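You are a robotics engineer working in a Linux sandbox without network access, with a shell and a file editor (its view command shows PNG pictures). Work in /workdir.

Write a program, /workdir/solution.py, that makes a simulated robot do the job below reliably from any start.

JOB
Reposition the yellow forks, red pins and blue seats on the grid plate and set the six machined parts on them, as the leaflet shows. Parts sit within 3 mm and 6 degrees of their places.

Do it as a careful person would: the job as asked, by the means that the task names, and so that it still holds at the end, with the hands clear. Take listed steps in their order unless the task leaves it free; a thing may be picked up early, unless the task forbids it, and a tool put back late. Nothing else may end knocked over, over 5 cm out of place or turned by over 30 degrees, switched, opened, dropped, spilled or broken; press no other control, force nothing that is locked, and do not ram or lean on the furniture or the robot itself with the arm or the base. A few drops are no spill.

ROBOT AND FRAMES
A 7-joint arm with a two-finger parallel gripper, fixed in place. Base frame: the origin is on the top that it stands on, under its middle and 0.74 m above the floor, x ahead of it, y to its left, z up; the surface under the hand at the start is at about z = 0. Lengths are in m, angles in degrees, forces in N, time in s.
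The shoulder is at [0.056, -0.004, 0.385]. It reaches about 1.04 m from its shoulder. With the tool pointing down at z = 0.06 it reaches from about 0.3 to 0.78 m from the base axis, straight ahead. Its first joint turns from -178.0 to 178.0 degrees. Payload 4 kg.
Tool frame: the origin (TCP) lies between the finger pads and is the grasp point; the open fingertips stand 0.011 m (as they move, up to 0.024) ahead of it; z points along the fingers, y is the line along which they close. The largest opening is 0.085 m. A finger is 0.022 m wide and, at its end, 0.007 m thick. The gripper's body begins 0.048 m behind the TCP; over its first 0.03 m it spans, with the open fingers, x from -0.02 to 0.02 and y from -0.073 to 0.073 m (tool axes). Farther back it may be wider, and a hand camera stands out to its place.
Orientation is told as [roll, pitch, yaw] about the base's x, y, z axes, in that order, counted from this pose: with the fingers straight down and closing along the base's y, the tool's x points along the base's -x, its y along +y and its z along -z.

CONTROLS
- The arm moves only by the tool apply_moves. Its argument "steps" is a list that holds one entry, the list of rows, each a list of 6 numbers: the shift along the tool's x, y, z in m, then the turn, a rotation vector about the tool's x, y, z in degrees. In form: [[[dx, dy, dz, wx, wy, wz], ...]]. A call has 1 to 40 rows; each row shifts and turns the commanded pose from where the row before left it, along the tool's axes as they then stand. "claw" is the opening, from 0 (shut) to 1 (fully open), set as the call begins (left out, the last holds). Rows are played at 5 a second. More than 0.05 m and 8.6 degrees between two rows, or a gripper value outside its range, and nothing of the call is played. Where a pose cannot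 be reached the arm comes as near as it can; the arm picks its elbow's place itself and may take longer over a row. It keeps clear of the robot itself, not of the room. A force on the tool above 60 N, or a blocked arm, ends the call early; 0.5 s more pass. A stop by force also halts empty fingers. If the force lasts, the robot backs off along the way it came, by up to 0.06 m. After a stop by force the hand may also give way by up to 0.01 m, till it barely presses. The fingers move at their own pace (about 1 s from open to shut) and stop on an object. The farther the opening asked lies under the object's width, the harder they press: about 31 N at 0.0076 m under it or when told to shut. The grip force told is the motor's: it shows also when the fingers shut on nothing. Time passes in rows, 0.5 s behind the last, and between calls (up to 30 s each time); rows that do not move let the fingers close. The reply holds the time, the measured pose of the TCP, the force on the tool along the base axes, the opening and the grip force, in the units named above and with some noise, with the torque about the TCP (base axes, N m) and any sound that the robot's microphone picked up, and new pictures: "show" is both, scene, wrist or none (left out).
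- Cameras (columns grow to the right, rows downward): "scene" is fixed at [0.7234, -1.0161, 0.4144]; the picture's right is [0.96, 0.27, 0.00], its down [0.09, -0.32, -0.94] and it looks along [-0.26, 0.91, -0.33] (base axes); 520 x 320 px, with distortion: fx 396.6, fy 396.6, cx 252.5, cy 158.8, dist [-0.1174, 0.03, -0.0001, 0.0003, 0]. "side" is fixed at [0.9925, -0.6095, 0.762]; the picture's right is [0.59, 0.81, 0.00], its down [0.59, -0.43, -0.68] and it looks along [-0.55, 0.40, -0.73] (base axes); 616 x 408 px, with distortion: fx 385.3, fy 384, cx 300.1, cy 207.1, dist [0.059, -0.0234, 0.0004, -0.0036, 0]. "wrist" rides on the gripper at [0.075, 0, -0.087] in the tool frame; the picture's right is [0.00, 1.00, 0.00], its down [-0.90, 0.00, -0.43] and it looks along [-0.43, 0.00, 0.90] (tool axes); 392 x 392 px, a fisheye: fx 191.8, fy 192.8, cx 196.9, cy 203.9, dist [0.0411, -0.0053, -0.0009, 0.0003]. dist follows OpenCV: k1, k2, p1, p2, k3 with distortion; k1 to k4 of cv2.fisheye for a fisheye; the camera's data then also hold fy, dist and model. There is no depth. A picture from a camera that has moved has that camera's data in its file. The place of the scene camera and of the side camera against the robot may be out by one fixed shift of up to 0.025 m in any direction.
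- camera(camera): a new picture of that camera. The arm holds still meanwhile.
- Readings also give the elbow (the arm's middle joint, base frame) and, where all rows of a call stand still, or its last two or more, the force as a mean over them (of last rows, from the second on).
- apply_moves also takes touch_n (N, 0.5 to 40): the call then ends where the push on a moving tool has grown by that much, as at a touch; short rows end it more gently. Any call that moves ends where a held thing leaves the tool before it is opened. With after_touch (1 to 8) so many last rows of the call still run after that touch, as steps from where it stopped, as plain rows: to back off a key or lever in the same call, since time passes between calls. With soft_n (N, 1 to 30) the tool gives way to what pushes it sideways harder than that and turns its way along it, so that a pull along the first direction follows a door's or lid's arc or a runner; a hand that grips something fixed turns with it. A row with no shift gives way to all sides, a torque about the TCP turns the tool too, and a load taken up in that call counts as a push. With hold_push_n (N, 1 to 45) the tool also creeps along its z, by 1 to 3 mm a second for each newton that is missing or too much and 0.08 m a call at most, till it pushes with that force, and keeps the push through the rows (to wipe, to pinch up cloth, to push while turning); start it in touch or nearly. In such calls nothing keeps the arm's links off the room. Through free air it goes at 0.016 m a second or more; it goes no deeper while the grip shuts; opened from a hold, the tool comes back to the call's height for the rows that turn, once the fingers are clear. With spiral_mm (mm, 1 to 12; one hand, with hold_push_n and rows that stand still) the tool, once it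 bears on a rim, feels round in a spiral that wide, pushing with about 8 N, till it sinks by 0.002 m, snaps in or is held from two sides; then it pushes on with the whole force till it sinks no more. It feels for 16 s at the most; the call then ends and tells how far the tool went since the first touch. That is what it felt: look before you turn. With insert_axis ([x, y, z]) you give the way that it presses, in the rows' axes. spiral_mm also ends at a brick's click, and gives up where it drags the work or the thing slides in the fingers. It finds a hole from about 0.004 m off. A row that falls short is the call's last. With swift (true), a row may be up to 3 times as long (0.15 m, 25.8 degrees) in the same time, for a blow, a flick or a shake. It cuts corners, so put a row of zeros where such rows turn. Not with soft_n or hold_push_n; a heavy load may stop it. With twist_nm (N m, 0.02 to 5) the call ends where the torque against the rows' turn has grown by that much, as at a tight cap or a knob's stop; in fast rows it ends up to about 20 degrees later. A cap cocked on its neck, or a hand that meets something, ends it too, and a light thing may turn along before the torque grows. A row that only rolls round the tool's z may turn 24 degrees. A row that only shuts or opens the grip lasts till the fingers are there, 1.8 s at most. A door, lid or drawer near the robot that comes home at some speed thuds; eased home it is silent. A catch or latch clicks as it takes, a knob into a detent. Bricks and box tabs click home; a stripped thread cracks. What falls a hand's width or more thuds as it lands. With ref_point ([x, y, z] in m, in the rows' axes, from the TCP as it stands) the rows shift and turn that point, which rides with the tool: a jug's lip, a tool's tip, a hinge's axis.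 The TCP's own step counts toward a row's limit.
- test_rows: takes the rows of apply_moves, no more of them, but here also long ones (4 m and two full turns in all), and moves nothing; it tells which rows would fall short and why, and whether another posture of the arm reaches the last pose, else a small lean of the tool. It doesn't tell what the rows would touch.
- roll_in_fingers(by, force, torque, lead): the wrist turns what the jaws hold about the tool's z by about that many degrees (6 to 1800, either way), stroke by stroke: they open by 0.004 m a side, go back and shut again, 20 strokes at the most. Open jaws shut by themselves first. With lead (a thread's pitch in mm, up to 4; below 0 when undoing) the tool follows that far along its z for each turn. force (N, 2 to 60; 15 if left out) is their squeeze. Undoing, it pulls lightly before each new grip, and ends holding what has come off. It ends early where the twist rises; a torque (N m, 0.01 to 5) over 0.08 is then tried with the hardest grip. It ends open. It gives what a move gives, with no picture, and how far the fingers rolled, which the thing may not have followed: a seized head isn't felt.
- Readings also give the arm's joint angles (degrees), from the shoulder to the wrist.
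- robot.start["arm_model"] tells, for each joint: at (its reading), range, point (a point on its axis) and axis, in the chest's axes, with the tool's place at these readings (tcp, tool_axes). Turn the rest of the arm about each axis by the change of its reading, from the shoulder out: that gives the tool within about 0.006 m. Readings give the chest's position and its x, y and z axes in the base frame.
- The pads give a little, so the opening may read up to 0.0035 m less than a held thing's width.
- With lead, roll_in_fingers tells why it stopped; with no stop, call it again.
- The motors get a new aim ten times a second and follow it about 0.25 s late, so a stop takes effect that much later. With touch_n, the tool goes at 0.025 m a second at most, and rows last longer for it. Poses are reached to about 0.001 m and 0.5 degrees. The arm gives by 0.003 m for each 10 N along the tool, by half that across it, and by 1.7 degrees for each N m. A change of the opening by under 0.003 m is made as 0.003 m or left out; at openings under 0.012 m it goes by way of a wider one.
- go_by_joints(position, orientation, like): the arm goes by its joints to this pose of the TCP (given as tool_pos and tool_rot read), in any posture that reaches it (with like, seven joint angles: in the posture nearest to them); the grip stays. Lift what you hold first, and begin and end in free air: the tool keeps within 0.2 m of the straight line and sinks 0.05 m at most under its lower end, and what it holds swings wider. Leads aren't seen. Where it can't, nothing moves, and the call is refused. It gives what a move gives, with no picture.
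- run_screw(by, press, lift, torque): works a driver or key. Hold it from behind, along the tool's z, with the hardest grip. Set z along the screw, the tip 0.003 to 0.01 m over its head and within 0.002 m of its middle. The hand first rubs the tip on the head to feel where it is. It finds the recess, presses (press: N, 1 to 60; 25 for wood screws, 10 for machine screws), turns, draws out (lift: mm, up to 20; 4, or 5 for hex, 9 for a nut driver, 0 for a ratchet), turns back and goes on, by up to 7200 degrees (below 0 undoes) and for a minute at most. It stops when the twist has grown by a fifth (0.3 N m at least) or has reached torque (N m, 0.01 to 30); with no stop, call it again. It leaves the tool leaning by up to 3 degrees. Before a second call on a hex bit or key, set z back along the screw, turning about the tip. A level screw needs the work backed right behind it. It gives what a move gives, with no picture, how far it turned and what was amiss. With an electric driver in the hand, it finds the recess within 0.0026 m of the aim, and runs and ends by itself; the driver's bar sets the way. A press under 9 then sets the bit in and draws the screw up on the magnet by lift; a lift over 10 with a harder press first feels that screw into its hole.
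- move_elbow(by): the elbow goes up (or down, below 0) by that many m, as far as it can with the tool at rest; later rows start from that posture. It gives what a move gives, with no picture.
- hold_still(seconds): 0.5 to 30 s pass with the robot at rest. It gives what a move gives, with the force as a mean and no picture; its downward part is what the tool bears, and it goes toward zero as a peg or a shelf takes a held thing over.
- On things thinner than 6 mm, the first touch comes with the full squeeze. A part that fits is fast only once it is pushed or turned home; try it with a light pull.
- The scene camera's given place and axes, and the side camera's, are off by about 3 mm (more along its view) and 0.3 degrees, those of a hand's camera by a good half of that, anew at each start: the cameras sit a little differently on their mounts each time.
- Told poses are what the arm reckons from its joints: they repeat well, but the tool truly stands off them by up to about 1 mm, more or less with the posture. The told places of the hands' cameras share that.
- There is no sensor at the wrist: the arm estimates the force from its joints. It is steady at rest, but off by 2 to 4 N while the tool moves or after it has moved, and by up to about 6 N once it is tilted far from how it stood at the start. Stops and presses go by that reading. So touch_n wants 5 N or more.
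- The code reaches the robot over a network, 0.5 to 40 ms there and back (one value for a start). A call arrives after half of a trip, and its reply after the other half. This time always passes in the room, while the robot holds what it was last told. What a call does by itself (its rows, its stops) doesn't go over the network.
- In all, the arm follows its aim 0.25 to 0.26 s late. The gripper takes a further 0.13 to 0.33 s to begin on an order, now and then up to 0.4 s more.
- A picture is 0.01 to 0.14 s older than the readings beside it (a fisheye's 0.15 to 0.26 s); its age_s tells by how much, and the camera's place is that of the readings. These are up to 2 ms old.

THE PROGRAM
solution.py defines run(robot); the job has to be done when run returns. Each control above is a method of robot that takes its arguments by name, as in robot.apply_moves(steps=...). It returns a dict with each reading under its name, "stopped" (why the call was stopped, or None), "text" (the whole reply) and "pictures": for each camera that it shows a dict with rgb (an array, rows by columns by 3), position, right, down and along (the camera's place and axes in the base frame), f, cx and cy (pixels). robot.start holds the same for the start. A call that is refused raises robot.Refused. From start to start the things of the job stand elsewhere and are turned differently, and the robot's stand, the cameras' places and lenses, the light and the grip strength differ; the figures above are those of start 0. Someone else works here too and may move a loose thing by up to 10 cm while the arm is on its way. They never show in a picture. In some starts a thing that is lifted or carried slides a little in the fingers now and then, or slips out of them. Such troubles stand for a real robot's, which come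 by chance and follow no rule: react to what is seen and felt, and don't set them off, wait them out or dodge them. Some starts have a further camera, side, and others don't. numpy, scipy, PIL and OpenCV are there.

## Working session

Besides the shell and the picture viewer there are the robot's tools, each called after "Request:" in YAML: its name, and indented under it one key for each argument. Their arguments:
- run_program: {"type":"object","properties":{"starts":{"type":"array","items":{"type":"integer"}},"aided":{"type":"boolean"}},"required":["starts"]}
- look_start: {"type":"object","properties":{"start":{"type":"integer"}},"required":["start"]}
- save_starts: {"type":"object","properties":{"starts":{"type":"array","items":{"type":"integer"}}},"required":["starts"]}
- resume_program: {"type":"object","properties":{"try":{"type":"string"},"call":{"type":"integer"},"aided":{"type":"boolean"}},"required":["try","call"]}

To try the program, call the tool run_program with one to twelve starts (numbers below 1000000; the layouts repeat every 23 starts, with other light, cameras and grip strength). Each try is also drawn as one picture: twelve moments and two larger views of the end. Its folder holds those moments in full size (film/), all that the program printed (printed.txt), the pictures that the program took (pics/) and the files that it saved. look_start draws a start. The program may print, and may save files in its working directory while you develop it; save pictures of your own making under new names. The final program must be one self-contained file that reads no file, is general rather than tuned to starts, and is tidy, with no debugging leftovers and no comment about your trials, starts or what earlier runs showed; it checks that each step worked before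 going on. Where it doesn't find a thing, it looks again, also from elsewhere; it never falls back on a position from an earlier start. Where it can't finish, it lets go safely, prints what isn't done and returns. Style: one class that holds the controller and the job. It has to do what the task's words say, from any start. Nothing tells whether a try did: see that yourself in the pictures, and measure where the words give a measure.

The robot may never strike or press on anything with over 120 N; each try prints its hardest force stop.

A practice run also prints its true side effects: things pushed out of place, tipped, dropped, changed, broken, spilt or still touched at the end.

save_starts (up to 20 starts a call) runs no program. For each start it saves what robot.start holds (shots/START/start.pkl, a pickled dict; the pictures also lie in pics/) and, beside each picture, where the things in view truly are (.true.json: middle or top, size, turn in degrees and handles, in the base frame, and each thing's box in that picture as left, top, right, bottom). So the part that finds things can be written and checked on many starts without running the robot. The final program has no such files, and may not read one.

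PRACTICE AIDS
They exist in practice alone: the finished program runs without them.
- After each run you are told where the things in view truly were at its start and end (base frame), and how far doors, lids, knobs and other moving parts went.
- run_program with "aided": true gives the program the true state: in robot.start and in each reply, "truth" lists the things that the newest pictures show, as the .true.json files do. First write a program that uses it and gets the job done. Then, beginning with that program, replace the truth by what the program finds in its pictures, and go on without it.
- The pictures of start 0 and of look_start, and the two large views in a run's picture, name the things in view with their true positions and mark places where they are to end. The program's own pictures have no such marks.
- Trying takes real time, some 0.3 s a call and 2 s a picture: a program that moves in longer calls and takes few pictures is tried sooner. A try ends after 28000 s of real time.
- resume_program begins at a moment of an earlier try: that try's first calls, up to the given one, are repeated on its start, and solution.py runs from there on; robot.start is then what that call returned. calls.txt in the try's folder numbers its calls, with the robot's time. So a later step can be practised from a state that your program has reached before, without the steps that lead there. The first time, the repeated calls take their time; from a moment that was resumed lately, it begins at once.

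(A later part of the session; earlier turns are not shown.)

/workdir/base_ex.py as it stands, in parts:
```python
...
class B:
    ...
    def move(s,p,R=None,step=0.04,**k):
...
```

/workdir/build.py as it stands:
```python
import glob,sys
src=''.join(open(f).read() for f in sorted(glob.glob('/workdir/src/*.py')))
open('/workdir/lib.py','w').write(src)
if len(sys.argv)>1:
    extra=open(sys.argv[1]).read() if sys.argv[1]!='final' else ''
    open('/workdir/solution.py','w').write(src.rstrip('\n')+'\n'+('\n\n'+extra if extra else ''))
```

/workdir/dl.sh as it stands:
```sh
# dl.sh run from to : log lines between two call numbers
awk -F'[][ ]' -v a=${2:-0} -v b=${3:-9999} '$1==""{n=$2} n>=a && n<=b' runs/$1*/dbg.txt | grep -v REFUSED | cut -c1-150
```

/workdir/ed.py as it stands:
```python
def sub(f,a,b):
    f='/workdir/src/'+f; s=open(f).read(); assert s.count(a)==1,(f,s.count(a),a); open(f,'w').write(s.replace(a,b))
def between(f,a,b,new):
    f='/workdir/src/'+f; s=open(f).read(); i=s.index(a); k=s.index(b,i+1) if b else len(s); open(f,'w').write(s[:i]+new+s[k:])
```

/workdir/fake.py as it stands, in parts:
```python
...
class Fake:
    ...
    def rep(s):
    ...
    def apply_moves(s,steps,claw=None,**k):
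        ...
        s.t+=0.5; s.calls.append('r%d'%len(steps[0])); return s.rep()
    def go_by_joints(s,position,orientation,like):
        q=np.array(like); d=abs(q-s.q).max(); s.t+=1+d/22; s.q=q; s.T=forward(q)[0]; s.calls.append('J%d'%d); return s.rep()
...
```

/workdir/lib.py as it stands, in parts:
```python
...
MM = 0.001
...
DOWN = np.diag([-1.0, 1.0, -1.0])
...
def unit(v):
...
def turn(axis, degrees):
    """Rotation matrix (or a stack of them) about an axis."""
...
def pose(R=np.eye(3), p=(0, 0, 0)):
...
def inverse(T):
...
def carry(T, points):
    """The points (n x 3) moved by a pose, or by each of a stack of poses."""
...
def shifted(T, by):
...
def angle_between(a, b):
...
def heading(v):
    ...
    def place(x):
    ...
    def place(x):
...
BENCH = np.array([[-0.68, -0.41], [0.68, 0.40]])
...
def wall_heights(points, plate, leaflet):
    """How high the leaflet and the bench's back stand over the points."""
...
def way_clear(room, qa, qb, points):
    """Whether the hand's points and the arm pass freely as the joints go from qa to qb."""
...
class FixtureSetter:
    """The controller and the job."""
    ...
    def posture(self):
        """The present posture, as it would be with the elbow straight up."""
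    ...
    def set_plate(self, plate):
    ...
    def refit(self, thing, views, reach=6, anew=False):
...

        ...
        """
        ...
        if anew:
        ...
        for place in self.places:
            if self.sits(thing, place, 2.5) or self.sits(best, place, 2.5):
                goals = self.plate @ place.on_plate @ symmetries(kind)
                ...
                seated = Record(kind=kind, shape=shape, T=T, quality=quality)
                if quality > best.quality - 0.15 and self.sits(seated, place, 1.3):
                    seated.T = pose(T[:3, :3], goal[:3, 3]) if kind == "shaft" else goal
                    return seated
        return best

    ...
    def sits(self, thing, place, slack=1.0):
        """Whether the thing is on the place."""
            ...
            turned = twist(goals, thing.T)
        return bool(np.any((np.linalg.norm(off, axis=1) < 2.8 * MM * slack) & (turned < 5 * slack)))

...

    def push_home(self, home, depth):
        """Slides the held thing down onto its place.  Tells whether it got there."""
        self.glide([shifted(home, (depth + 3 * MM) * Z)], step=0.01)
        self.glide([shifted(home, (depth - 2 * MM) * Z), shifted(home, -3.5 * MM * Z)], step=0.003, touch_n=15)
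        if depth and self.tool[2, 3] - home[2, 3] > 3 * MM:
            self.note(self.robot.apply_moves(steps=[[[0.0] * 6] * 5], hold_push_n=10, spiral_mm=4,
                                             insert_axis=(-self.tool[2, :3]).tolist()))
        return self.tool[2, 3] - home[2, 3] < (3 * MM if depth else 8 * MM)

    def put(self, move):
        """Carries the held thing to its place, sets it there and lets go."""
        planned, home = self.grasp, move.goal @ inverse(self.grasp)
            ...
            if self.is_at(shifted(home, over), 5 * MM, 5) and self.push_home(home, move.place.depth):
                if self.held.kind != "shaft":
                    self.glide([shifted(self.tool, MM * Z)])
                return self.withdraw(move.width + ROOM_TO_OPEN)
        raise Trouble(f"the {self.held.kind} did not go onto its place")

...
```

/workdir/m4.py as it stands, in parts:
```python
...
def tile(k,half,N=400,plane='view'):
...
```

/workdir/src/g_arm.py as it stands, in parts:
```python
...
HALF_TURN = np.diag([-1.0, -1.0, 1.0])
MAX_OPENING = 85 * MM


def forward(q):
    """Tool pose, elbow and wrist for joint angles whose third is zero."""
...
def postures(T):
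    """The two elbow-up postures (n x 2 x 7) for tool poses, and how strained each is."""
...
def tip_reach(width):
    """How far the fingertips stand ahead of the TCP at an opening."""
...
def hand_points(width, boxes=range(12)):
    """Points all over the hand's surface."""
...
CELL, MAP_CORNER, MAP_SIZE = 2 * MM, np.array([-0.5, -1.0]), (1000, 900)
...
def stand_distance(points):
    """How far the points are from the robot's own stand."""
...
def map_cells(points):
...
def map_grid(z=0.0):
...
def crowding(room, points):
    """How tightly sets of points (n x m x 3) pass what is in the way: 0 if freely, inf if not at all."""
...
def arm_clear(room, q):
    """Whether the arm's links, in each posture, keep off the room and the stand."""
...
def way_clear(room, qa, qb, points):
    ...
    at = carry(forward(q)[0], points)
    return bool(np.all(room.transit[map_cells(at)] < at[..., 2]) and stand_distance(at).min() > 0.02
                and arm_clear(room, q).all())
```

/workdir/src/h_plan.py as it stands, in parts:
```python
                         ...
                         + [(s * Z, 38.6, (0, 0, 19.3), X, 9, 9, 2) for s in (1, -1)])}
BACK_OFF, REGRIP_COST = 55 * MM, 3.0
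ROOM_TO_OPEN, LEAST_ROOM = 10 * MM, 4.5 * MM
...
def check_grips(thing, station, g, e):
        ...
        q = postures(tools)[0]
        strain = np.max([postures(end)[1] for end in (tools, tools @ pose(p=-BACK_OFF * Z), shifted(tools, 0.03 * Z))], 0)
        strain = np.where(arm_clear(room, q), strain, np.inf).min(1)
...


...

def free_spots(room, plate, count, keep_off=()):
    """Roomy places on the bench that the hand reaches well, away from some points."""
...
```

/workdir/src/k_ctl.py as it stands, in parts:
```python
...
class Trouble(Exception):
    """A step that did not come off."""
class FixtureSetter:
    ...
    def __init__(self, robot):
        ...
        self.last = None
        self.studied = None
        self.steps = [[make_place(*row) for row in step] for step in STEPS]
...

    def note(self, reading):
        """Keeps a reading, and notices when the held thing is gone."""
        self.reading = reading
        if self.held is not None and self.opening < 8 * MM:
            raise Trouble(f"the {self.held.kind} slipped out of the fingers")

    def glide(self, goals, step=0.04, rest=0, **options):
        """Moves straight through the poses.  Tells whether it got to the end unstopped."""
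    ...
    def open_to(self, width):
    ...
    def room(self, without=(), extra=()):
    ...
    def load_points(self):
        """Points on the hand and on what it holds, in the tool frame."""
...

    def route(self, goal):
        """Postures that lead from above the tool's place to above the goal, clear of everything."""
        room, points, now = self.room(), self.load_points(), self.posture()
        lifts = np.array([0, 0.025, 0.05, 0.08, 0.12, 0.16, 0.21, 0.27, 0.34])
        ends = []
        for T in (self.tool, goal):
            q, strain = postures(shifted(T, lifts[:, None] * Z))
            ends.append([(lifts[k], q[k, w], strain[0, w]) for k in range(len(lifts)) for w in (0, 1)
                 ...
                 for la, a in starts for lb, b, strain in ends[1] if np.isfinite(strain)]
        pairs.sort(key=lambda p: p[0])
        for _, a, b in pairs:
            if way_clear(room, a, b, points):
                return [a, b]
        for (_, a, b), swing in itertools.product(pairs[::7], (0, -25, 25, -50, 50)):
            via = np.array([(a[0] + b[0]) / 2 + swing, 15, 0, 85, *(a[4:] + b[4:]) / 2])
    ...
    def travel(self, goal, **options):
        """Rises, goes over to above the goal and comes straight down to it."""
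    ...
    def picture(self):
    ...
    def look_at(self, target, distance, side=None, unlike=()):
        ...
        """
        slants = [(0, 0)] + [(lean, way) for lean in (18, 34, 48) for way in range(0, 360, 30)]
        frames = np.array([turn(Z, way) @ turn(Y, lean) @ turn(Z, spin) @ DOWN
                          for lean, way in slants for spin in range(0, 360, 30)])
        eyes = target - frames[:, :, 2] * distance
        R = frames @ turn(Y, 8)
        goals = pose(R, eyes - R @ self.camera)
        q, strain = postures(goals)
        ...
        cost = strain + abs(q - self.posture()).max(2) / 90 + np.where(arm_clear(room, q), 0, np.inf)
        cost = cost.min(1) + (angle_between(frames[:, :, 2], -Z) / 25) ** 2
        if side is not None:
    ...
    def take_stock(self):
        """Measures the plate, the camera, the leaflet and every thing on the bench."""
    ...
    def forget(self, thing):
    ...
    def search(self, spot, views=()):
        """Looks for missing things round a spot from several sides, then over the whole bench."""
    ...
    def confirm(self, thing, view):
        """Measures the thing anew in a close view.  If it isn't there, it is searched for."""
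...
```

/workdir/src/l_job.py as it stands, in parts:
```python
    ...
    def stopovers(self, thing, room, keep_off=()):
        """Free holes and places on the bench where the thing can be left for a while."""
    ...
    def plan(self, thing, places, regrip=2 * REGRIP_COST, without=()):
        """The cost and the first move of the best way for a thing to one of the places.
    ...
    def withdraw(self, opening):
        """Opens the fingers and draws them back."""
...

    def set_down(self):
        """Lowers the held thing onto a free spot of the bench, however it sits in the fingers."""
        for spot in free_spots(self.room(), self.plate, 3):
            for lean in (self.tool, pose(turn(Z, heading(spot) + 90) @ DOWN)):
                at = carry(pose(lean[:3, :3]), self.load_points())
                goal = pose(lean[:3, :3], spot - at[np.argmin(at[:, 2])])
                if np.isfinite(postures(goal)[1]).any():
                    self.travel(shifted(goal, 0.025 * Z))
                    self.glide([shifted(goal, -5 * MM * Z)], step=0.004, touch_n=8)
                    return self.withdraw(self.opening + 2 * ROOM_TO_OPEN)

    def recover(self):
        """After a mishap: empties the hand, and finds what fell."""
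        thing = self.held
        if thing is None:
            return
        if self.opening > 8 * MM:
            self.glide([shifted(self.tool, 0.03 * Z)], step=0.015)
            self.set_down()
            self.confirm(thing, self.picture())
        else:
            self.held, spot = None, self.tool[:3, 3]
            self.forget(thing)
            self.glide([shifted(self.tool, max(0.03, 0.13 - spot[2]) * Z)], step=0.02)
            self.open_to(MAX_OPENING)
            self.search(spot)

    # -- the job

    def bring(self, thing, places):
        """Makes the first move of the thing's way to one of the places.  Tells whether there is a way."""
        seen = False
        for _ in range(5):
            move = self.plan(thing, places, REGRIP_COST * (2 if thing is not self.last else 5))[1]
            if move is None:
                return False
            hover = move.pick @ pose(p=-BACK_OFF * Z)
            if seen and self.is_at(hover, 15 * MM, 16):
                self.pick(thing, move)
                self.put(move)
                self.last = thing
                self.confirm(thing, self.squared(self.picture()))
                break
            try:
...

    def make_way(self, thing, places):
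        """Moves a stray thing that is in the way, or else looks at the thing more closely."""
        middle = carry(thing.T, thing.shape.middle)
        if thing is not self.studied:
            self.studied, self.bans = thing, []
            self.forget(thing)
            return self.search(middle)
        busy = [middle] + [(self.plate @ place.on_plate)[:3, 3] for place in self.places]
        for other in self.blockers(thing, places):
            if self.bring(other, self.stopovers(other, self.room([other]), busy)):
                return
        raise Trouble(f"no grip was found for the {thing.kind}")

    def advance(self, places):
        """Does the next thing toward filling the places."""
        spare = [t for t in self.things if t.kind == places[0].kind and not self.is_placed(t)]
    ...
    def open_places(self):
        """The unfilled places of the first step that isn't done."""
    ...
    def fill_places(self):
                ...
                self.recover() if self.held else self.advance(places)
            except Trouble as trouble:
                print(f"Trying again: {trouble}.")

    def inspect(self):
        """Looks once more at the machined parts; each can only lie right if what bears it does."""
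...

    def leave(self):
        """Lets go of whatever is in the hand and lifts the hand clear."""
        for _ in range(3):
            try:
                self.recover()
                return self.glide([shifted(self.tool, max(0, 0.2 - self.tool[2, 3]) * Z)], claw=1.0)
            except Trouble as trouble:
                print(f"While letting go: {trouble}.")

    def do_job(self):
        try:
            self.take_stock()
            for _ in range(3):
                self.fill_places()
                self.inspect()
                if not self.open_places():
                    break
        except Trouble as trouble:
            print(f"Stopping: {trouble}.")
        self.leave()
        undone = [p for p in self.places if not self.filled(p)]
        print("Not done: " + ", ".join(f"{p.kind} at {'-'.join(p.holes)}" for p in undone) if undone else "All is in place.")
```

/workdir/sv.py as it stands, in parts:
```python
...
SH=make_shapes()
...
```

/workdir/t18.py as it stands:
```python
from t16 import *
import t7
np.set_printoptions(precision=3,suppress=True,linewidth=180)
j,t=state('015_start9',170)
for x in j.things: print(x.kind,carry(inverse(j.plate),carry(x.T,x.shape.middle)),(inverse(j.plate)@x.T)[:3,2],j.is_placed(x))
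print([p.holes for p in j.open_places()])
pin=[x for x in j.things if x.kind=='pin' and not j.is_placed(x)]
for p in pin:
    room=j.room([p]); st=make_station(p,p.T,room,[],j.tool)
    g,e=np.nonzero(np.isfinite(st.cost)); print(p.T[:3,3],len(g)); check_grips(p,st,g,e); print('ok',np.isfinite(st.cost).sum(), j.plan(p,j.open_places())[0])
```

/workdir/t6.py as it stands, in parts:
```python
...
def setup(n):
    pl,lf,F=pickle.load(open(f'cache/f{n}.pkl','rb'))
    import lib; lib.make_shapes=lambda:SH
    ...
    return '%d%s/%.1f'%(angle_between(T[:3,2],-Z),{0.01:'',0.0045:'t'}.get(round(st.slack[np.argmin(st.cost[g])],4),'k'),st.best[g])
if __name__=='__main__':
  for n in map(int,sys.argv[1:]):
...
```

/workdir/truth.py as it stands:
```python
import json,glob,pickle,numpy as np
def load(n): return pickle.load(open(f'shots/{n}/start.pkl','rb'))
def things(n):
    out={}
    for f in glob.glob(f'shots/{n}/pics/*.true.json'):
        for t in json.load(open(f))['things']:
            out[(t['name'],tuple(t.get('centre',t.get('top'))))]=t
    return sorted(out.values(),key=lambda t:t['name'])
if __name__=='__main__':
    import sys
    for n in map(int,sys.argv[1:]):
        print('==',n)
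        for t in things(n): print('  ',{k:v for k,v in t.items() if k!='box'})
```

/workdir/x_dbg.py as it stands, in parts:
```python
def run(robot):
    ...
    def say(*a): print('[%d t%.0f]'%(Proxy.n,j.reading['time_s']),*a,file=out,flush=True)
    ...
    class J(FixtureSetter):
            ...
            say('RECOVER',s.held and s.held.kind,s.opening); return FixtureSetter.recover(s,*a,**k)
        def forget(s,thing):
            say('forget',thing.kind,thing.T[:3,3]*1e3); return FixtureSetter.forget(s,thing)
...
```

```bash
cd /workdir && export OMP_NUM_THREADS=1 OPENBLAS_NUM_THREADS=1 && python3 - <<'E'
from ed import *
between('h_plan.py','def free_spots(',None,'''def clearance(room, plate, level=0.0):
    """For each cell of the map, how far off the bench's edges, the stand and all above the level are."""
    grid = map_grid(0.07)
    local = carry(inverse(plate), grid)[..., :2]
    free = (room.tops <= level) & np.all((local > BENCH[0] + 0.03) & (local < BENCH[1]), -1) & (stand_distance(grid) > 0.03)
    return cv2.distanceTransform(free.astype(np.uint8), cv2.DIST_L2, 5) * CELL


def free_spots(room, plate, count, keep_off=()):
    """Roomy places on the bench that the hand reaches well, away from some points."""
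    grid, gap = map_grid()[::4, ::4], clearance(room, plate)[::4, ::4]
    merit = np.minimum(gap, 0.13) - 0.35 * abs(np.linalg.norm(grid, axis=-1) - 0.5) - (gap < 0.075)
    for point in keep_off:
        merit -= 0.2 * (np.linalg.norm(grid - point, axis=-1) < 0.16)
    spots = []
    while len(spots) < count and merit.max() > -0.5:
        spots.append(grid[np.unravel_index(np.argmax(merit), merit.shape)])
        merit -= np.linalg.norm(grid - spots[-1], axis=-1) < 0.14
    return spots


def plan_drag(thing, room, plate):
    """The tool's pose with the shut fingertips on the thing's back, and a shift that gains the thing room."""
    solid, skin = carry(thing.T, thing.shape.solid), carry(thing.T, thing.shape.skin)
    back = solid[solid[:, 2] > solid[:, 2].max() - 1.5 * MM].mean(0)
    gap = np.minimum(clearance(room, plate, skin[:, 2].min() + 5 * MM), 0.04)
    shifts = turn(Z, np.arange(0, 360, 15)) @ X * DRAG
    gaps = gap[map_cells(skin + np.multiply.outer([0.2, 0.5, 1], shifts)[:, :, None])]
    gains = (gaps.mean(2) + gaps.min(2)).sum(0) - 0.01 * np.linalg.norm(back + shifts, axis=1)
    hand = hand_points(0.0)
    for by in shifts[np.argsort(-gains)[:6]]:
        R = np.tile(SLANTS, (3, 1, 1))
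        aside = np.repeat([-0.15, 0, 0.15], len(SLANTS))
        tools = pose(R, back - R[:, :, 2] * tip_reach(0) + aside[:, None] * by)
        tools[:, 2, 3] += back[2] - MM - carry(tools, hand)[..., 2].min(1)
        cost = angle_between(R[:, :, 2], -Z) / 15 + 3 * aside - 0.5 * abs(R[:, :, 0] @ unit(by))
        for shift in (0.03 * Z, 0 * by, by / 2, by):
            q, strain = postures(shifted(tools, shift))
            cost += (np.where(arm_clear(room, q), strain, np.inf).min(1) + crowding(room, carry(shifted(tools, shift), hand))) / 3
        if np.isfinite(cost).any():
            return tools[np.argmin(cost)], by
    return None, None


''')
sub('h_plan.py','BACK_OFF, REGRIP_COST = 55 * MM, 3.0','BACK_OFF, DRAG, REGRIP_COST = 55 * MM, 36 * MM, 3.0')
sub('g_arm.py','MAX_OPENING = 85 * MM\n','''MAX_OPENING = 85 * MM
SLANTS = np.array([turn(Z, way) @ turn(Y, lean) @ turn(Z, spin) @ DOWN for lean in (0, 18, 34, 48)
                   for way in range(0, 360 if lean else 1, 30) for spin in range(0, 360, 30)])
''')
sub('g_arm.py','''    return bool(np.all(room.transit[map_cells(at)] < at[..., 2]) and stand_distance(at).min() > 0.02
                and arm_clear(room, q).all())''','''    return bool(np.all(np.maximum(room.transit[map_cells(at)], 0.045) < at[..., 2]) and stand_distance(at).min() > 0.02
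                and arm_clear(room, q).all())''')
sub('k_ctl.py','''        slants = [(0, 0)] + [(lean, way) for lean in (18, 34, 48) for way in range(0, 360, 30)]
        frames = np.array([turn(Z, way) @ turn(Y, lean) @ turn(Z, spin) @ DOWN
                          for lean, way in slants for spin in range(0, 360, 30)])
        eyes = target - frames[:, :, 2] * distance
        R = frames @ turn(Y, 8)
''','''        eyes = target - SLANTS[:, :, 2] * distance
        R = SLANTS @ turn(Y, 8)
''')
sub('k_ctl.py','angle_between(frames[:, :, 2], -Z)','angle_between(SLANTS[:, :, 2], -Z)')
between('k_ctl.py','    def note(self','    def glide(','''    def note(self, reading):
        """Keeps a reading, and notices when the held thing slips."""
        before, self.reading = self.opening, reading
        if self.held is not None and (before - self.opening > 4 * MM or "left the tool" in str(reading["stopped"])):
            raise Trouble(f"the {self.held.kind} slipped")

''')
between('l_job.py','    def set_down(self','    # -- the job','''    def set_down(self):
        """Lowers the held thing onto a free spot of the bench; it may hang lower in the fingers than it was gripped."""
        self.grasp = inverse(self.tool) @ shifted(self.tool @ self.grasp, -0.02 * Z)
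        for spot in free_spots(self.room(), self.plate, 3):
            for R in (self.tool[:3, :3], turn(Z, heading(spot) - heading(self.tool[:3, 3])) @ self.tool[:3, :3],
                      turn(Z, heading(spot) + 90) @ DOWN):
                at = self.load_points() @ R.T
                goal = pose(R, spot - at[np.argmin(at[:, 2])])
                if np.isfinite(postures(goal)[1]).any():
                    self.travel(shifted(goal, 0.015 * Z))
                    self.glide([shifted(goal, -0.035 * Z)], step=0.004, touch_n=8)
                    self.grasp = inverse(self.tool) @ shifted(self.tool @ self.grasp, (goal - self.tool)[2, 3] * Z)
                    return self.withdraw(self.opening + 2 * ROOM_TO_OPEN)
        raise Trouble("no free spot was found on the bench")

    def recover(self):
        """After a mishap: empties the hand, and finds what it held."""
        thing, self.reading = self.held, self.robot.hold_still(seconds=1.0)
        if self.opening > 2.5 * MM:
            self.glide([shifted(self.tool, 0.03 * Z)], step=0.015)
            self.set_down()
            self.confirm(thing, self.picture())
        else:
            self.held, spot = None, self.tool[:3, 3]
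            self.forget(thing)
            self.glide([shifted(self.tool, max(0.03, 0.13 - spot[2]) * Z)], step=0.02)
            self.open_to(MAX_OPENING)
            self.search(spot)

    def drag(self, thing):
        """Draws a thing that can't be gripped toward more room, with the fingertips on its back."""
        tool, by = plan_drag(thing, self.room([thing]), self.plate)
        if tool is None:
            raise Trouble(f"no grip was found for the {thing.kind}")
        self.open_to(0)
        self.travel(shifted(tool, 0.015 * Z))
        self.glide([shifted(tool, -4 * MM * Z)], step=0.003, touch_n=6)
        self.glide([shifted(self.tool, by)], step=0.004, hold_push_n=6, insert_axis=(-self.tool[2, :3]).tolist())
        self.glide([shifted(self.tool, 0.05 * Z)], step=0.02)
        self.open_to(MAX_OPENING)

''')
between('l_job.py','    def make_way(self','    def advance(','''    def make_way(self, thing, places):
        """Where no grip suits: looks more closely; after that, moves what is in the way or drags the thing free."""
        middle = carry(thing.T, thing.shape.middle)
        if np.linalg.norm(self.studied - middle) < 8 * MM:
            busy = [middle] + [(self.plate @ place.on_plate)[:3, 3] for place in self.places]
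            blockers = self.blockers(thing, places)
            if any(self.bring(other, self.stopovers(other, self.room([other]), busy)) for other in blockers):
                return
            thing = (blockers + [thing])[0]
            self.drag(thing)
        self.studied, self.bans = middle, []
        self.forget(thing)
        self.search(carry(thing.T, thing.shape.middle))

''')
sub('k_ctl.py','self.studied = None','self.studied = np.zeros(3)')
sub('l_job.py','''            except Trouble as trouble:
                print(f"Trying again''','''            except (Trouble, self.robot.Refused) as trouble:
                print(f"Trying again''')
between('l_job.py','    def leave(self','        self.leave()','''    def leave(self):
        """Lets go of whatever is in the hand and lifts the hand clear."""
        for _ in range(3):
            try:
                if self.held:
                    self.recover()
                return self.glide([shifted(self.tool, max(0, 0.2 - self.tool[2, 3]) * Z)], claw=1.0)
            except (Trouble, self.robot.Refused) as trouble:
                print(f"While letting go: {trouble}.")

    def do_job(self):
        try:
            self.take_stock()
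            for _ in range(3):
                self.fill_places()
                self.inspect()
                if not self.open_places():
                    break
        except (Trouble, self.robot.Refused) as trouble:
            print(f"Stopping: {trouble}.")
''')
E
python3 build.py; cat >> t18.py <<'E'
import time; t0=time.time()
tool,by=plan_drag(p,j.room([p]),j.plate); print(time.time()-t0); print((inverse(j.plate)@tool).round(3),by@j.plate[:3,:3])
for s in (0.25,0.5,1):
    T0=p.T; p.T=shifted(T0,by*s); print(s,j.plan(p,j.open_places())[0]); p.T=T0
E
python3 t18.py | tail -9; cat t3.out
```

```text
ok 0 inf
0.6042697429656982
[[-0.001 -1.     0.    -0.119]
 [-1.     0.001  0.    -0.133]
 [ 0.     0.    -1.     0.026]
 [ 0.     0.     0.     1.   ]] [-0.    -0.036  0.   ]
0.25 11.418726125821046
0.5 8.81202788105863
1 4.555447733994816
```

```bash
cd /workdir && for r in 014_start14 015_start3 015_start17; do echo == $r; grep -n -A7 'PICK shaft' runs/$r/dbg.txt | grep -v REFUSED | cut -d- -f2- | cut -c1-140; grep 'confirm shaft' runs/$r/dbg.txt | tail -1; done; cat t3.out
```

```text
== 014_start14
> ['A3', 'C4'] tilt 0
[219 t396] grasp q 0.57 w 27.5 [-1.2  0.2  0.4] [-0.1  1.4  0.1] err [-0.9 -0.7 -0.1] tilt 1/0
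[221 t399] push True 3.7s [1.  0.4 0.4] F [-0.2 -1.6  2.6]
[224 t403] confirm shaft q 0.60 moved 0.5 9.9 err [-0.9 -1.1 -0.3] tilt 10/9 onplate [-120.    60.    45.8]
[226 t408] confirm brass bush q 0.67 moved 0.4 2.6 err [-0.7 -0.3 -0.7] tilt 0/0 onplate [242.7 -70.8 -19.9]
[226 t408] PICK brass bush [207.3 285.7  -0. ] tilt 8 w 34 open 44 legs 1 -> ['E4'] tilt 8
[234 t420] grasp q 0.72 w 32.8 [-0.7  0.3  0.9] [ 0.  -0.6 -0. ] err [-1.6 -0.3 -0.6] tilt 1/0
[236 t423] push True 3.0s [ 0.3  0.  -0.3] F [-2.8 -0.4  9.2]
[224 t403] confirm shaft q 0.60 moved 0.5 9.9 err [-0.9 -1.1 -0.3] tilt 10/9 onplate [-120.    60.    45.8]
== 015_start3
> ['A3', 'C4'] tilt 23
[293 t491] grasp q 0.17/0.20 w 27.6 [0. 0. 0.] [0. 0. 0.] err [ 0.4 -0.8  2.8] tilt 0/0
[295 t495] push True 3.9s [-0.1  0.2  3. ] F [-2.4 -1.9 11.2]
[298 t498] confirm shaft q 0.66 moved 2.8 0.7 err [ 2.  -0.  -0.2] tilt 0/1 PLACED
[300 t502] confirm brass bush q 0.73 moved 0.9 2.7 err [-0.3 -0.3 -0.7] tilt 0/0 
[300 t502] PICK brass bush [220.7 375.7  -0. ] tilt 15 w 34 open 44 legs 1 -> ['E4'] tilt 15
[306 t511] grasp q 0.59/0.62 w 33.3 [-0.2  0.7  0.4] [-0.  -0.2  0. ] err [ 0.5 -1.6 -0.2] tilt 0/0
[308 t514] push True 3.1s [-0.2  0.4 -1.2] F [-0.3  0.   6.3]
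[298 t498] confirm shaft q 0.66 moved 2.8 0.7 err [ 2.  -0.  -0.2] tilt 0/1 PLACED
== 015_start17
> ['A3', 'C4'] tilt 30
[286 t533] grasp q 0.14/0.24 w 27.6 [0. 0. 0.] [0. 0. 0.] err [-0.2  0.1  0.5] tilt 180/0
[288 t537] push True 3.9s [-0.8  0.2  0.5] F [-3.1  0.5  6.3]
[291 t540] confirm shaft q 0.64 moved 2.4 0.3 err [ 2.6  0.5 -0.1] tilt 180/0 PLACED
[293 t544] confirm brass bush q 0.66 moved 1.2 2.0 err [-0.2 -0.1 -0.7] tilt 0/0 
[293 t544] PICK brass bush [785.8 194.9  -0. ] tilt 7 w 34 open 44 legs 1 -> ['E4'] tilt 8
[299 t552] grasp q 0.55/0.61 w 32.8 [0.7 0.6 0.1] [ 0.  -0.4  0. ] err [ 0.3 -0.4 -0.2] tilt 0/0
[301 t556] push True 3.1s [ 1.1  0.4 -0.3] F [-2.7  1.   4.1]
[291 t540] confirm shaft q 0.64 moved 2.4 0.3 err [ 2.6  0.5 -0.1] tilt 180/0 PLACED
0: 15 found 5.4s minq 0.63 minmerit 0.54
1: 15 found 5.8s minq 0.68 minmerit 0.68
2: 15 found 5.1s minq 0.38 minmerit 0.58
   bad fork [0.108, 0.407, 0.018] tilt 117/90 err [ 1. -0. -7.] q 0.38 m 0.64
3: 15 found 5.1s minq 0.49 minmerit 0.50
4: 15 found 5.6s minq 0.60 minmerit 0.68
5: 15 found 4.8s minq 0.47 minmerit 0.54
6: 15 found 4.9s minq 0.42 minmerit 0.65
7: 15 found 5.4s minq 0.53 minmerit 0.55
8: 15 found 5.5s minq 0.62 minmerit 0.62
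9: 15 found 5.2s minq 0.44 minmerit 0.58
   bad fork [0.98, 0.1, 0.018] tilt 113/90 err [-2. -1. -7.] q 0.44 m 0.58
10: 15 found 6.1s minq 0.56 minmerit 0.60
11: 15 found 6.0s minq 0.53 minmerit 0.64
   bad pin [0.506, -0.001, 0.012] tilt 90/90 err [-0.  6. -0.] q 0.53 m 0.86
12: 15 found 5.3s minq 0.53 minmerit 0.51
   bad seat [0.266, 0.047, 0.019] tilt 90/90 err [  2. -13.  -0.] q 0.59 m 0.87
13: 15 found 5.3s minq 0.65 minmerit 0.66
14: 15 found 6.6s minq 0.64 minmerit 0.64
15: 15 found 5.4s minq 0.65 minmerit 0.66
16: 15 found 5.8s minq 0.62 minmerit 0.67
17: 15 found 5.3s minq 0.39 minmerit 0.22
   bad seat [0.221, 0.472, 0.018] tilt 89/0 err [-1. 10.  1.] q 0.47 m 0.22
18: 15 found 5.8s minq 0.51 minmerit 0.51
19: 15 found 5.0s minq 0.55 minmerit 0.55
20: 15 found 5.4s minq 0.54 minmerit 0.45
21: 15 found 4.9s minq 0.61 minmerit 0.61
22: 15 found 5.7s minq 0.52 minmerit 0.65
```

```bash
cd /workdir && export OMP_NUM_THREADS=1 OPENBLAS_NUM_THREADS=1 && python3 - <<'E'
from ed import *
between('l_job.py','    def push_home(self','    def put(','''    def push_home(self, home, depth):
        """Slides the held thing down onto its place.  Tells whether it got there."""
        press = MM if self.held.kind == "shaft" else 3.5 * MM
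        self.glide([shifted(home, (depth + 3 * MM) * Z)], step=0.01)
        self.glide([shifted(home, (depth - 2 * MM) * Z), shifted(home, -press * Z)], step=0.003, touch_n=15)
        if depth and self.tool[2, 3] - home[2, 3] > 3 * MM:
            self.note(self.robot.apply_moves(steps=[[[0.0] * 6] * 5], hold_push_n=10, spiral_mm=4,
                                             insert_axis=(-self.tool[2, :3]).tolist()))
        return self.tool[2, 3] - home[2, 3] < (3 * MM if depth else 8 * MM)

''')
sub('l_job.py','''                if self.held.kind != "shaft":
                    self.glide([shifted(self.tool, MM * Z)])
''','''                self.glide([shifted(self.tool, MM * Z)])
''')
sub('l_job.py','< 2.8 * MM * slack) & (turned < 5 * slack)','< 2.4 * MM * slack) & (turned < 4.5 * slack)')
sub('k_ctl.py','self.sits(thing, place, 2.5) or self.sits(best, place, 2.5)','self.sits(thing, place, 3) or self.sits(best, place, 3)')
sub('k_ctl.py','self.sits(seated, place, 1.3)','self.sits(seated, place, 1.5)')
sub('k_ctl.py','seated.T = pose(T[:3, :3], goal[:3, 3]) if kind == "shaft" else goal','seated.T = T if kind == "shaft" else goal')
E
python3 build.py; cat > t19.py <<'E'
# whole job on the kinematic stand-in: finds planner / route failures
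from t6 import *
import lib; lib.plate_as_seen=lambda v,p:p; lib.make_shapes=lambda:SH
class J(FixtureSetter):
    def picture(s): return None
    def squared(s,v): return v
    def confirm(s,t,v): return True
    def review(s,v): return []
    def measure_grasp(s,v): pass
    def search(s,*a): s.things+=s.lost; s.lost=[]; print('search',end=' ')
    def open_to(s,w): FixtureSetter.open_to(s,w or s.w)
    def pick(s,t,m): s.w=m.width; s.n+=1; FixtureSetter.pick(s,t,m)
    def put(s,m): t=s.held; FixtureSetter.put(s,m); t.T=m.goal
    def drag(s,t): print('DRAG',t.kind,end=' '); T,by=plan_drag(t,s.room([t]),s.plate); t.T=shifted(t.T,by*0.5)
    def route(s,g):
        r=FixtureSetter.route(s,g); s.vias+=len(r)>2; return r
def make(n):
    pl,lf,F=pickle.load(open(f'cache/f{n}.pkl','rb'))
    j=J(Fake(n)); j.set_plate(pl); j.leaflet=lf; j.walls=wall_heights(map_grid(),pl,lf); j.n=j.vias=0
    j.things=[Record(kind=k,shape=SH[k],T=T) for k,T in F]; return j
if __name__=='__main__':
  for n in map(int,sys.argv[1:]):
    j=make(n); t0=time.time()
    try: j.fill_places()
    except Trouble as e: print('STOP',e)
    print(n,'picks',j.n,'vias',j.vias,'sim %.0f cpu %.0f'%(j.robot.t,time.time()-t0),flush=True)
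E
(python3 t19.py $(seq 0 11) > o1 2>&1 &); python3 t19.py $(seq 12 22) > o2 2>&1; sleep 20; cat o1 o2
```

```text
0 picks 16 vias 0 sim 337 cpu 13
Trying again: no clear way for the arm.
Traceback (most recent call last):
  File "/workdir/t19.py", line 24, in <module>
    try: j.fill_places()
         ~~~~~~~~~~~~~^^
  File "/workdir/lib.py", line 1844, in fill_places
    self.recover() if self.held else self.advance(places)
    ~~~~~~~~~~~~^^
  File "/workdir/lib.py", line 1751, in recover
    thing, self.reading = self.held, self.robot.hold_still(seconds=1.0)
                                     ^^^^^^^^^^^^^^^^^^^^^
AttributeError: 'Fake' object has no attribute 'hold_still'
```

```bash
cd /workdir && export OMP_NUM_THREADS=1 OPENBLAS_NUM_THREADS=1 && python3 - <<'E'
s=open('fake.py').read().replace("    def go_by_joints","    def hold_still(s,seconds): return s.rep()\n    def go_by_joints"); open('fake.py','w').write(s)
s=open('t19.py').read().replace("        r=FixtureSetter.route(s,g); s.vias+=len(r)>2; return r","""        try: r=FixtureSetter.route(s,g)
        except Trouble:
            room=s.room(); pts=s.load_points(); lifts=np.array([0, 0.025, 0.05, 0.08, 0.12, 0.16, 0.21, 0.27, 0.34]); print('ROUTE',s.held and s.held.kind,s.posture().round())
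            for T in (s.tool,g):
                q,st=postures(shifted(T,lifts[:,None]*Z)); print(T[:3,3].round(3),q[0].round().tolist(),[''.join('x' if not np.isfinite(st[k,w]) else '.' for k in range(9)) for w in (0,1)],[''.join('01'[way_clear(room,q[k,w],q[k,w],pts)] for k in range(9)) for w in (0,1)])
            raise SystemError
        s.vias+=len(r)>2; return r""").replace("    except Trouble as e: print('STOP',e)","    except (Trouble,SystemError) as e: print('STOP',e)"); open('t19.py','w').write(s)
E
pkill -f t19.py; (python3 t19.py $(seq 1 11) > o1 2>&1 &); python3 t19.py $(seq 12 22) > o2 2>&1; sleep 15; cat o1 o2
```

```text
1 picks 16 vias 0 sim 328 cpu 12
2 picks 16 vias 0 sim 328 cpu 12
3 picks 17 vias 0 sim 364 cpu 16
4 picks 18 vias 0 sim 410 cpu 21
5 picks 19 vias 0 sim 407 cpu 26
6 picks 17 vias 0 sim 371 cpu 14
7 picks 17 vias 1 sim 367 cpu 14
8 picks 16 vias 0 sim 320 cpu 14
9 picks 18 vias 3 sim 383 cpu 16
ROUTE fork [ 88.  55.   0. 109.  47.  31.  32.]
[0.188 0.4   0.039] [[88.0, 55.0, 0.0, 109.0, 47.0, 31.0, 32.0], [88.0, 55.0, 0.0, 109.0, -133.0, -31.0, -148.0]] ['.........', '.........'] ['001111111', '001111111']
[0.461 0.154 0.072] [[53.0, 87.0, 0.0, 139.0, 132.0, 98.0, 144.0], [53.0, 87.0, 0.0, 139.0, -48.0, -98.0, -36.0]] ['.xxxxxxxx', '.xxxxxxxx'] ['011111111', '011111111']
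STOP 
12 picks 1 vias 0 sim 8 cpu 1
13 picks 16 vias 0 sim 303 cpu 13
14 picks 15 vias 0 sim 292 cpu 11
15 picks 16 vias 0 sim 323 cpu 13
16 picks 16 vias 0 sim 322 cpu 13
ROUTE shaft [104.  46.   0. 114.  16.  42.  15.]
[0.04  0.312 0.098] [[104.0, 46.0, 0.0, 114.0, 16.0, 42.0, 15.0], [104.0, 46.0, 0.0, 114.0, -164.0, -42.0, -165.0]] ['.........', '....xxxxx'] ['000000000', '000000000']
[0.4   0.345 0.119] [[37.0, 56.0, 0.0, 78.0, -15.0, 65.0, -29.0], [37.0, 56.0, 0.0, 78.0, 165.0, -65.0, 151.0]] ['........x', '........x'] ['011111111', '011111111']
STOP 
17 picks 15 vias 0 sim 330 cpu 14
18 picks 16 vias 1 sim 352 cpu 14
19 picks 15 vias 0 sim 319 cpu 10
20 picks 17 vias 0 sim 364 cpu 14
21 picks 17 vias 0 sim 378 cpu 13
22 picks 18 vias 0 sim 405 cpu 19
```

```bash
cd /workdir && export OMP_NUM_THREADS=1 OPENBLAS_NUM_THREADS=1 && python3 - <<'E'
from ed import *
between('k_ctl.py','    def route(self','        pairs.sort','''    def route(self, goal):
        """Postures that lead from above the tool's place to above the goal, clear of everything."""
        room, points, now = self.room(), self.load_points(), self.posture()
        starts = [(cost, q) for cost, q, _ in ways_off(self.tool, room, points) if abs(q - now).max() < 100]
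        ends = [(cost, q) for cost, q, sure in ways_off(goal, room, points) if sure]
        pairs = [(abs(b - a).max() / 60 + first + second, a, b) for first, a in starts for second, b in ends]
''')
sub('k_ctl.py','''        for _, a, b in pairs:
''','''        for _, a, b in pairs[:60] + pairs[60::5]:
''')
sub('k_ctl.py','pairs[::7]','pairs[::len(pairs) // 25 + 1]')
s=open('src/g_arm.py').read().rstrip('\n')+'''


def ways_off(T, room, points):
    """Free postures that the hand gets to from a pose by rising, straight or aslant.

    Each comes with a cost, and with whether the joints have room to spare all the way.
    """
    lifts, fine = np.array([0, 0.025, 0.05, 0.08, 0.12, 0.16, 0.21, 0.27, 0.34]), np.arange(0.008, 0.34, 0.008)
    found = []
    for slant in (0, 0.6, -0.6):
        way = Z + slant * unit(T[:3, 3] * [1, 1, 0])
        blocked = np.isinf(crowding(room, carry(shifted(T, fine[:, None] * way), points))) & (slant != 0)
        q, strain = postures(shifted(T, lifts[:, None] * way))
        for k, w in itertools.product(range(np.sum(lifts < fine[blocked].min(initial=1))), (0, 1)):
            if (k == 0 or np.isfinite(strain[k, w]) or 25 < q[k, w, 3] < 144) and abs(q[k, w] - q[0, w]).max() < 100 \\
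                    and (k or not slant) and way_clear(room, q[k, w], q[k, w], points):
                found.append((5 * lifts[k] + 2 * abs(slant) + min(strain[:k + 1, w].max(), 1), q[k, w],
                              np.isfinite(strain[:k + 1, w]).all()))
    return found


'''
open('src/g_arm.py','w').write(s)
sub('h_plan.py','shifted(tools, 0.03 * Z))], 0)','shifted(tools, 0.05 * Z))], 0)')
E
python3 build.py; (python3 t19.py $(seq 0 11) > o1 2>&1 &); python3 t19.py $(seq 12 22) > o2 2>&1; sleep 25; cat o1 o2
```

```text
0 picks 16 vias 0 sim 337 cpu 15
1 picks 16 vias 0 sim 328 cpu 14
2 picks 16 vias 0 sim 328 cpu 14
3 picks 17 vias 0 sim 364 cpu 18
4 picks 18 vias 0 sim 401 cpu 22
5 picks 19 vias 0 sim 407 cpu 28
6 picks 17 vias 0 sim 371 cpu 17
7 picks 17 vias 0 sim 368 cpu 16
8 picks 16 vias 0 sim 321 cpu 14
9 picks 18 vias 0 sim 346 cpu 16
10 picks 16 vias 0 sim 289 cpu 13
12 picks 16 vias 0 sim 348 cpu 14
13 picks 16 vias 0 sim 303 cpu 15
14 picks 15 vias 0 sim 292 cpu 13
15 picks 16 vias 0 sim 321 cpu 15
16 picks 16 vias 0 sim 325 cpu 15
17 picks 18 vias 1 sim 385 cpu 18
18 picks 16 vias 0 sim 351 cpu 15
19 picks 15 vias 0 sim 317 cpu 12
20 picks 17 vias 0 sim 364 cpu 16
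21 picks 17 vias 0 sim 378 cpu 14
22 picks 18 vias 0 sim 406 cpu 20
```

```bash
cd /workdir && python3 - <<'E'
from ed import *
sub('l_job.py','''                self.pick(thing, move)
                self.put(move)
                self.last = thing
''','''                self.pick(thing, move)
                self.bans.append(move.goal @ move.hold)
                self.put(move)
                self.bans, self.last = [], thing
''')
s=open('x_dbg.py').read().replace("        def forget(s,thing):","""        def drag(s,thing):
            say('DRAG',thing.kind,thing.T[:3,3]*1e3); FixtureSetter.drag(s,thing); say('dragged')
        def forget(s,thing):""")
open('x_dbg.py','w').write(s)
E
python3 build.py x_dbg.py; sed -n 168,172p runs/015_start9/calls.txt | cut -c1-150
```

```text
168 320.1 s apply_moves
169 321.4 s apply_moves
170 321.4 s camera
171 326.9 s apply_moves
172 326.9 s camera
```

Request:
resume_program:
  try: "015_start9"
  call: 170
  aided: true

```text
start 9: the program ran to its end; ended at 1271 s after 512 calls; force stops 1, the hardest at 66 N; side effects: none; picture: runs/016_start9/film.png
truly, at the start (base frame, m): yellow fork middle [0.75, 0.199, 0.045], turned 0.0 degrees; yellow fork middle [0.98, 0.1, 0.018], turned -56.0 degrees; red locating pin middle [0.311, 0.239, 0.024], turned -14.0 degrees; red locating pin middle [0.316, 0.158, 0.024], turned 7.0 degrees; red locating pin middle [0.532, 0.114, 0.012], turned 175.0 degrees; red locating pin middle [0.643, 0.124, 0.024], turned 92.0 degrees; blue seat middle [0.578, 0.429, 0.018], turned 40.0 degrees; blue seat middle [0.196, 0.391, 0.018], turned -12.0 degrees; blue seat middle [0.738, 0.446, 0.019], turned 6.0 degrees; brass shaft middle [0.218, 0.256, 0.012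], turned -168.0 degrees; pillow block middle [0.299, 0.384, 0.022], turned -145.0 degrees; black tie bar middle [0.577, 0.049, 0.008], turned -61.0 degrees; brass bush middle [0.785, 0.046, 0.02], turned 150.0 degrees; steel bush middle [0.671, 0.075, 0.02], turned 81.0 degrees; nylon bush middle [0.855, 0.204, 0.02], turned 170.0 degrees
truly, at the end (base frame, m): yellow fork middle [0.424, 0.345, 0.045], turned -90.0 degrees; yellow fork middle [0.536, 0.345, 0.045], turned 90.0 degrees; red locating pin middle [0.54, 0.195, 0.031], turned -12.0 degrees; red locating pin middle [0.42, 0.195, 0.031], turned -26.0 degrees; red locating pin middle [0.6, 0.255, 0.031], turned 163.0 degrees; red locating pin middle [0.48, 0.195, 0.031], turned 41.0 degrees; blue seat middle [0.78, 0.376, 0.025], turned -33.0 degrees; blue seat middle [0.66, 0.375, 0.025], turned 103.0 degrees; blue seat middle [0.72, 0.315, 0.025], turned -33.0 degrees; brass shaft middle [0.479, 0.344, 0.066], turned -180.0 degrees; pillow block middle [0.449, 0.196, 0.058], turned -180.0 degrees; black tie bar middle [0.57, 0.226, 0.044], turned 45.0 degrees; brass bush middle [0.661, 0.375, 0.052], turned 86.0 degrees; steel bush middle [0.72, 0.315, 0.052], turned 134.0 degrees; nylon bush middle [0.855, 0.204, 0.02], turned 170.0 degrees; leaflet middle [0.726, 0.591, 0.133], turned -2.0 degrees
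Trying again: the fork slipped.
Trying again: the steel bush slipped.
Trying again: the steel bush slipped.
Trying again: the grip on the steel bush failed.
Stopping: the steel bush would not go on.
Not done: steel bush at F3, nylon bush at G4
```

```bash
cd /workdir; sh dl.sh 016_start9 0 330 | grep -E -A6 'DRAG|slipped' | head -50; echo; sh dl.sh 016_start9 0 999 | awk '/confirm steel/{f=1} f' | head -90
```

```text
[32 t408] DRAG pin [461.9 137.6  11.8]
[40 t436] dragged
[40 t436] forget pin [461.9 137.6  11.8]
[40 t436] SEARCH ['pin']
[44 t441] searched; missing []
[46 t448] confirm pin q 0.70 moved 0.8 1.2 err [ 0.1  0.  -0.2] tilt 90/90 
[46 t448] PICK pin [457.1 121.1  11.8] tilt 15 w 24 open 33 legs 2 -> bench tilt 0
--
*** Trying again: the fork slipped.
[153 t615] RECOVER fork 0.0577
[154 t617] forget fork [516.3 348.8  42. ]
[156 t620] SEARCH ['fork']
[162 t629] searched; missing []
[167 t640] confirm fork q 0.76 moved 0.9 0.2 err [-0.6 -1.3 -0.2] tilt 90/90 
[167 t640] PICK fork [516.1 347.5  42. ] tilt 53 w 68 open 78 legs 1 -> ['A3', 'A4'] tilt 38
--
*** Trying again: the steel bush slipped.
[263 t788] RECOVER steel bush 0.0
[264 t789] forget steel bush [666.7  75.6  -1.2]
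[266 t792] SEARCH ['steel bush']
[272 t801] searched; missing []
[274 t806] confirm steel bush q 0.39 moved 1.4 2.5 err [-0.6  0.5 -0.2] tilt 84/84 
[274 t806] PICK steel bush [687.3 114.9  13.8] tilt 39 w 34 open 44 legs 1 -> ['F3'] tilt 45
--
*** Trying again: the steel bush slipped.
[279 t812] RECOVER steel bush 0.0
[280 t814] forget steel bush [687.3 114.9  13.8]
[282 t817] SEARCH ['steel bush']
[286 t824] searched; missing []
[288 t828] confirm steel bush q 0.33 moved 0.7 8.1 err [-2.6  1.2 -0.2] tilt 84/84 
[288 t828] PICK steel bush [653.9 103.8  13.8] tilt 17 w 34 open 44 legs 1 -> ['F3'] tilt 68

[258 t780] confirm steel bush q 0.68 moved 3.1 7.2 err [-2.3  0.2 -2. ] tilt 6/0 
[258 t780] PICK steel bush [666.7  75.6  -1.2] tilt 9 w 34 open 44 legs 1 -> ['F3'] tilt 15
[263 t786] STOP apply_moves stopped in row 6: the held thing left the tool; the commanded pose is now the measured one
*** Trying again: the steel bush slipped.
[263 t788] RECOVER steel bush 0.0
[264 t789] forget steel bush [666.7  75.6  -1.2]
[266 t792] SEARCH ['steel bush']
[272 t801] searched; missing []
[274 t806] confirm steel bush q 0.39 moved 1.4 2.5 err [-0.6  0.5 -0.2] tilt 84/84 
[274 t806] PICK steel bush [687.3 114.9  13.8] tilt 39 w 34 open 44 legs 1 -> ['F3'] tilt 45
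[279 t811] STOP apply_moves stopped in row 2: the held thing left the tool; the commanded pose is now the measured one
*** Trying again: the steel bush slipped.
[279 t812] RECOVER steel bush 0.0
[280 t814] forget steel bush [687.3 114.9  13.8]
[282 t817] SEARCH ['steel bush']
[286 t824] searched; missing []
[288 t828] confirm steel bush q 0.33 moved 0.7 8.1 err [-2.6  1.2 -0.2] tilt 84/84 
[288 t828] PICK steel bush [653.9 103.8  13.8] tilt 17 w 34 open 44 legs 1 -> ['F3'] tilt 68
*** Trying again: the grip on the steel bush failed.
[295 t840] confirm steel bush q 0.26 moved 1.1 4.4 err [-1.4 -0.5  0.8] tilt 84/84 
[295 t840] forget steel bush [653.9 103.8  13.8]
[295 t840] SEARCH ['steel bush']
[321 t890] searched; missing []
[326 t902] confirm steel bush q 0.44 moved 2.3 5.4 err [-1.8  0.9  0.8] tilt 84/84 
[326 t902] PICK steel bush [674.4 136.2  13.8] tilt 39 w 34 open 44 legs 1 -> ['F3'] tilt 45
[333 t917] grasp q 0.52/0.55 w 33.2 [-0.1  0.5  0.7] [ 0.  -0.1  0. ] err [-0.7 -1.7  0. ] tilt 0/5
[335 t920] push True 3.2s [-0.1  0.4 -1.3] F [-1.7 -0.3  2.3]
[339 t925] confirm steel bush q 0.33 moved 1.8 0.4 err [-0.2 -0.  -0. ] tilt 0/0 PLACED
[339 t925] forget steel bush [718.9 314.9  31.1]
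[339 t925] SEARCH ['steel bush']
[371 t984] searched; missing ['steel bush']
[371 t984] SEARCH ['steel bush']
[399 t1041] searched; missing ['steel bush']
[399 t1041] SEARCH ['steel bush']
[427 t1097] searched; missing ['steel bush']
[427 t1097] SEARCH ['steel bush']
[455 t1154] searched; missing ['steel bush']
[455 t1154] SEARCH ['steel bush']
[483 t1210] searched; missing ['steel bush']
[483 t1210] SEARCH ['steel bush']
[511 t1268] searched; missing ['steel bush']
*** Stopping: the steel bush would not go on.
*** Not done: steel bush at F3, nylon bush at G4
[512 t1271] END real 956 cpu 144
```

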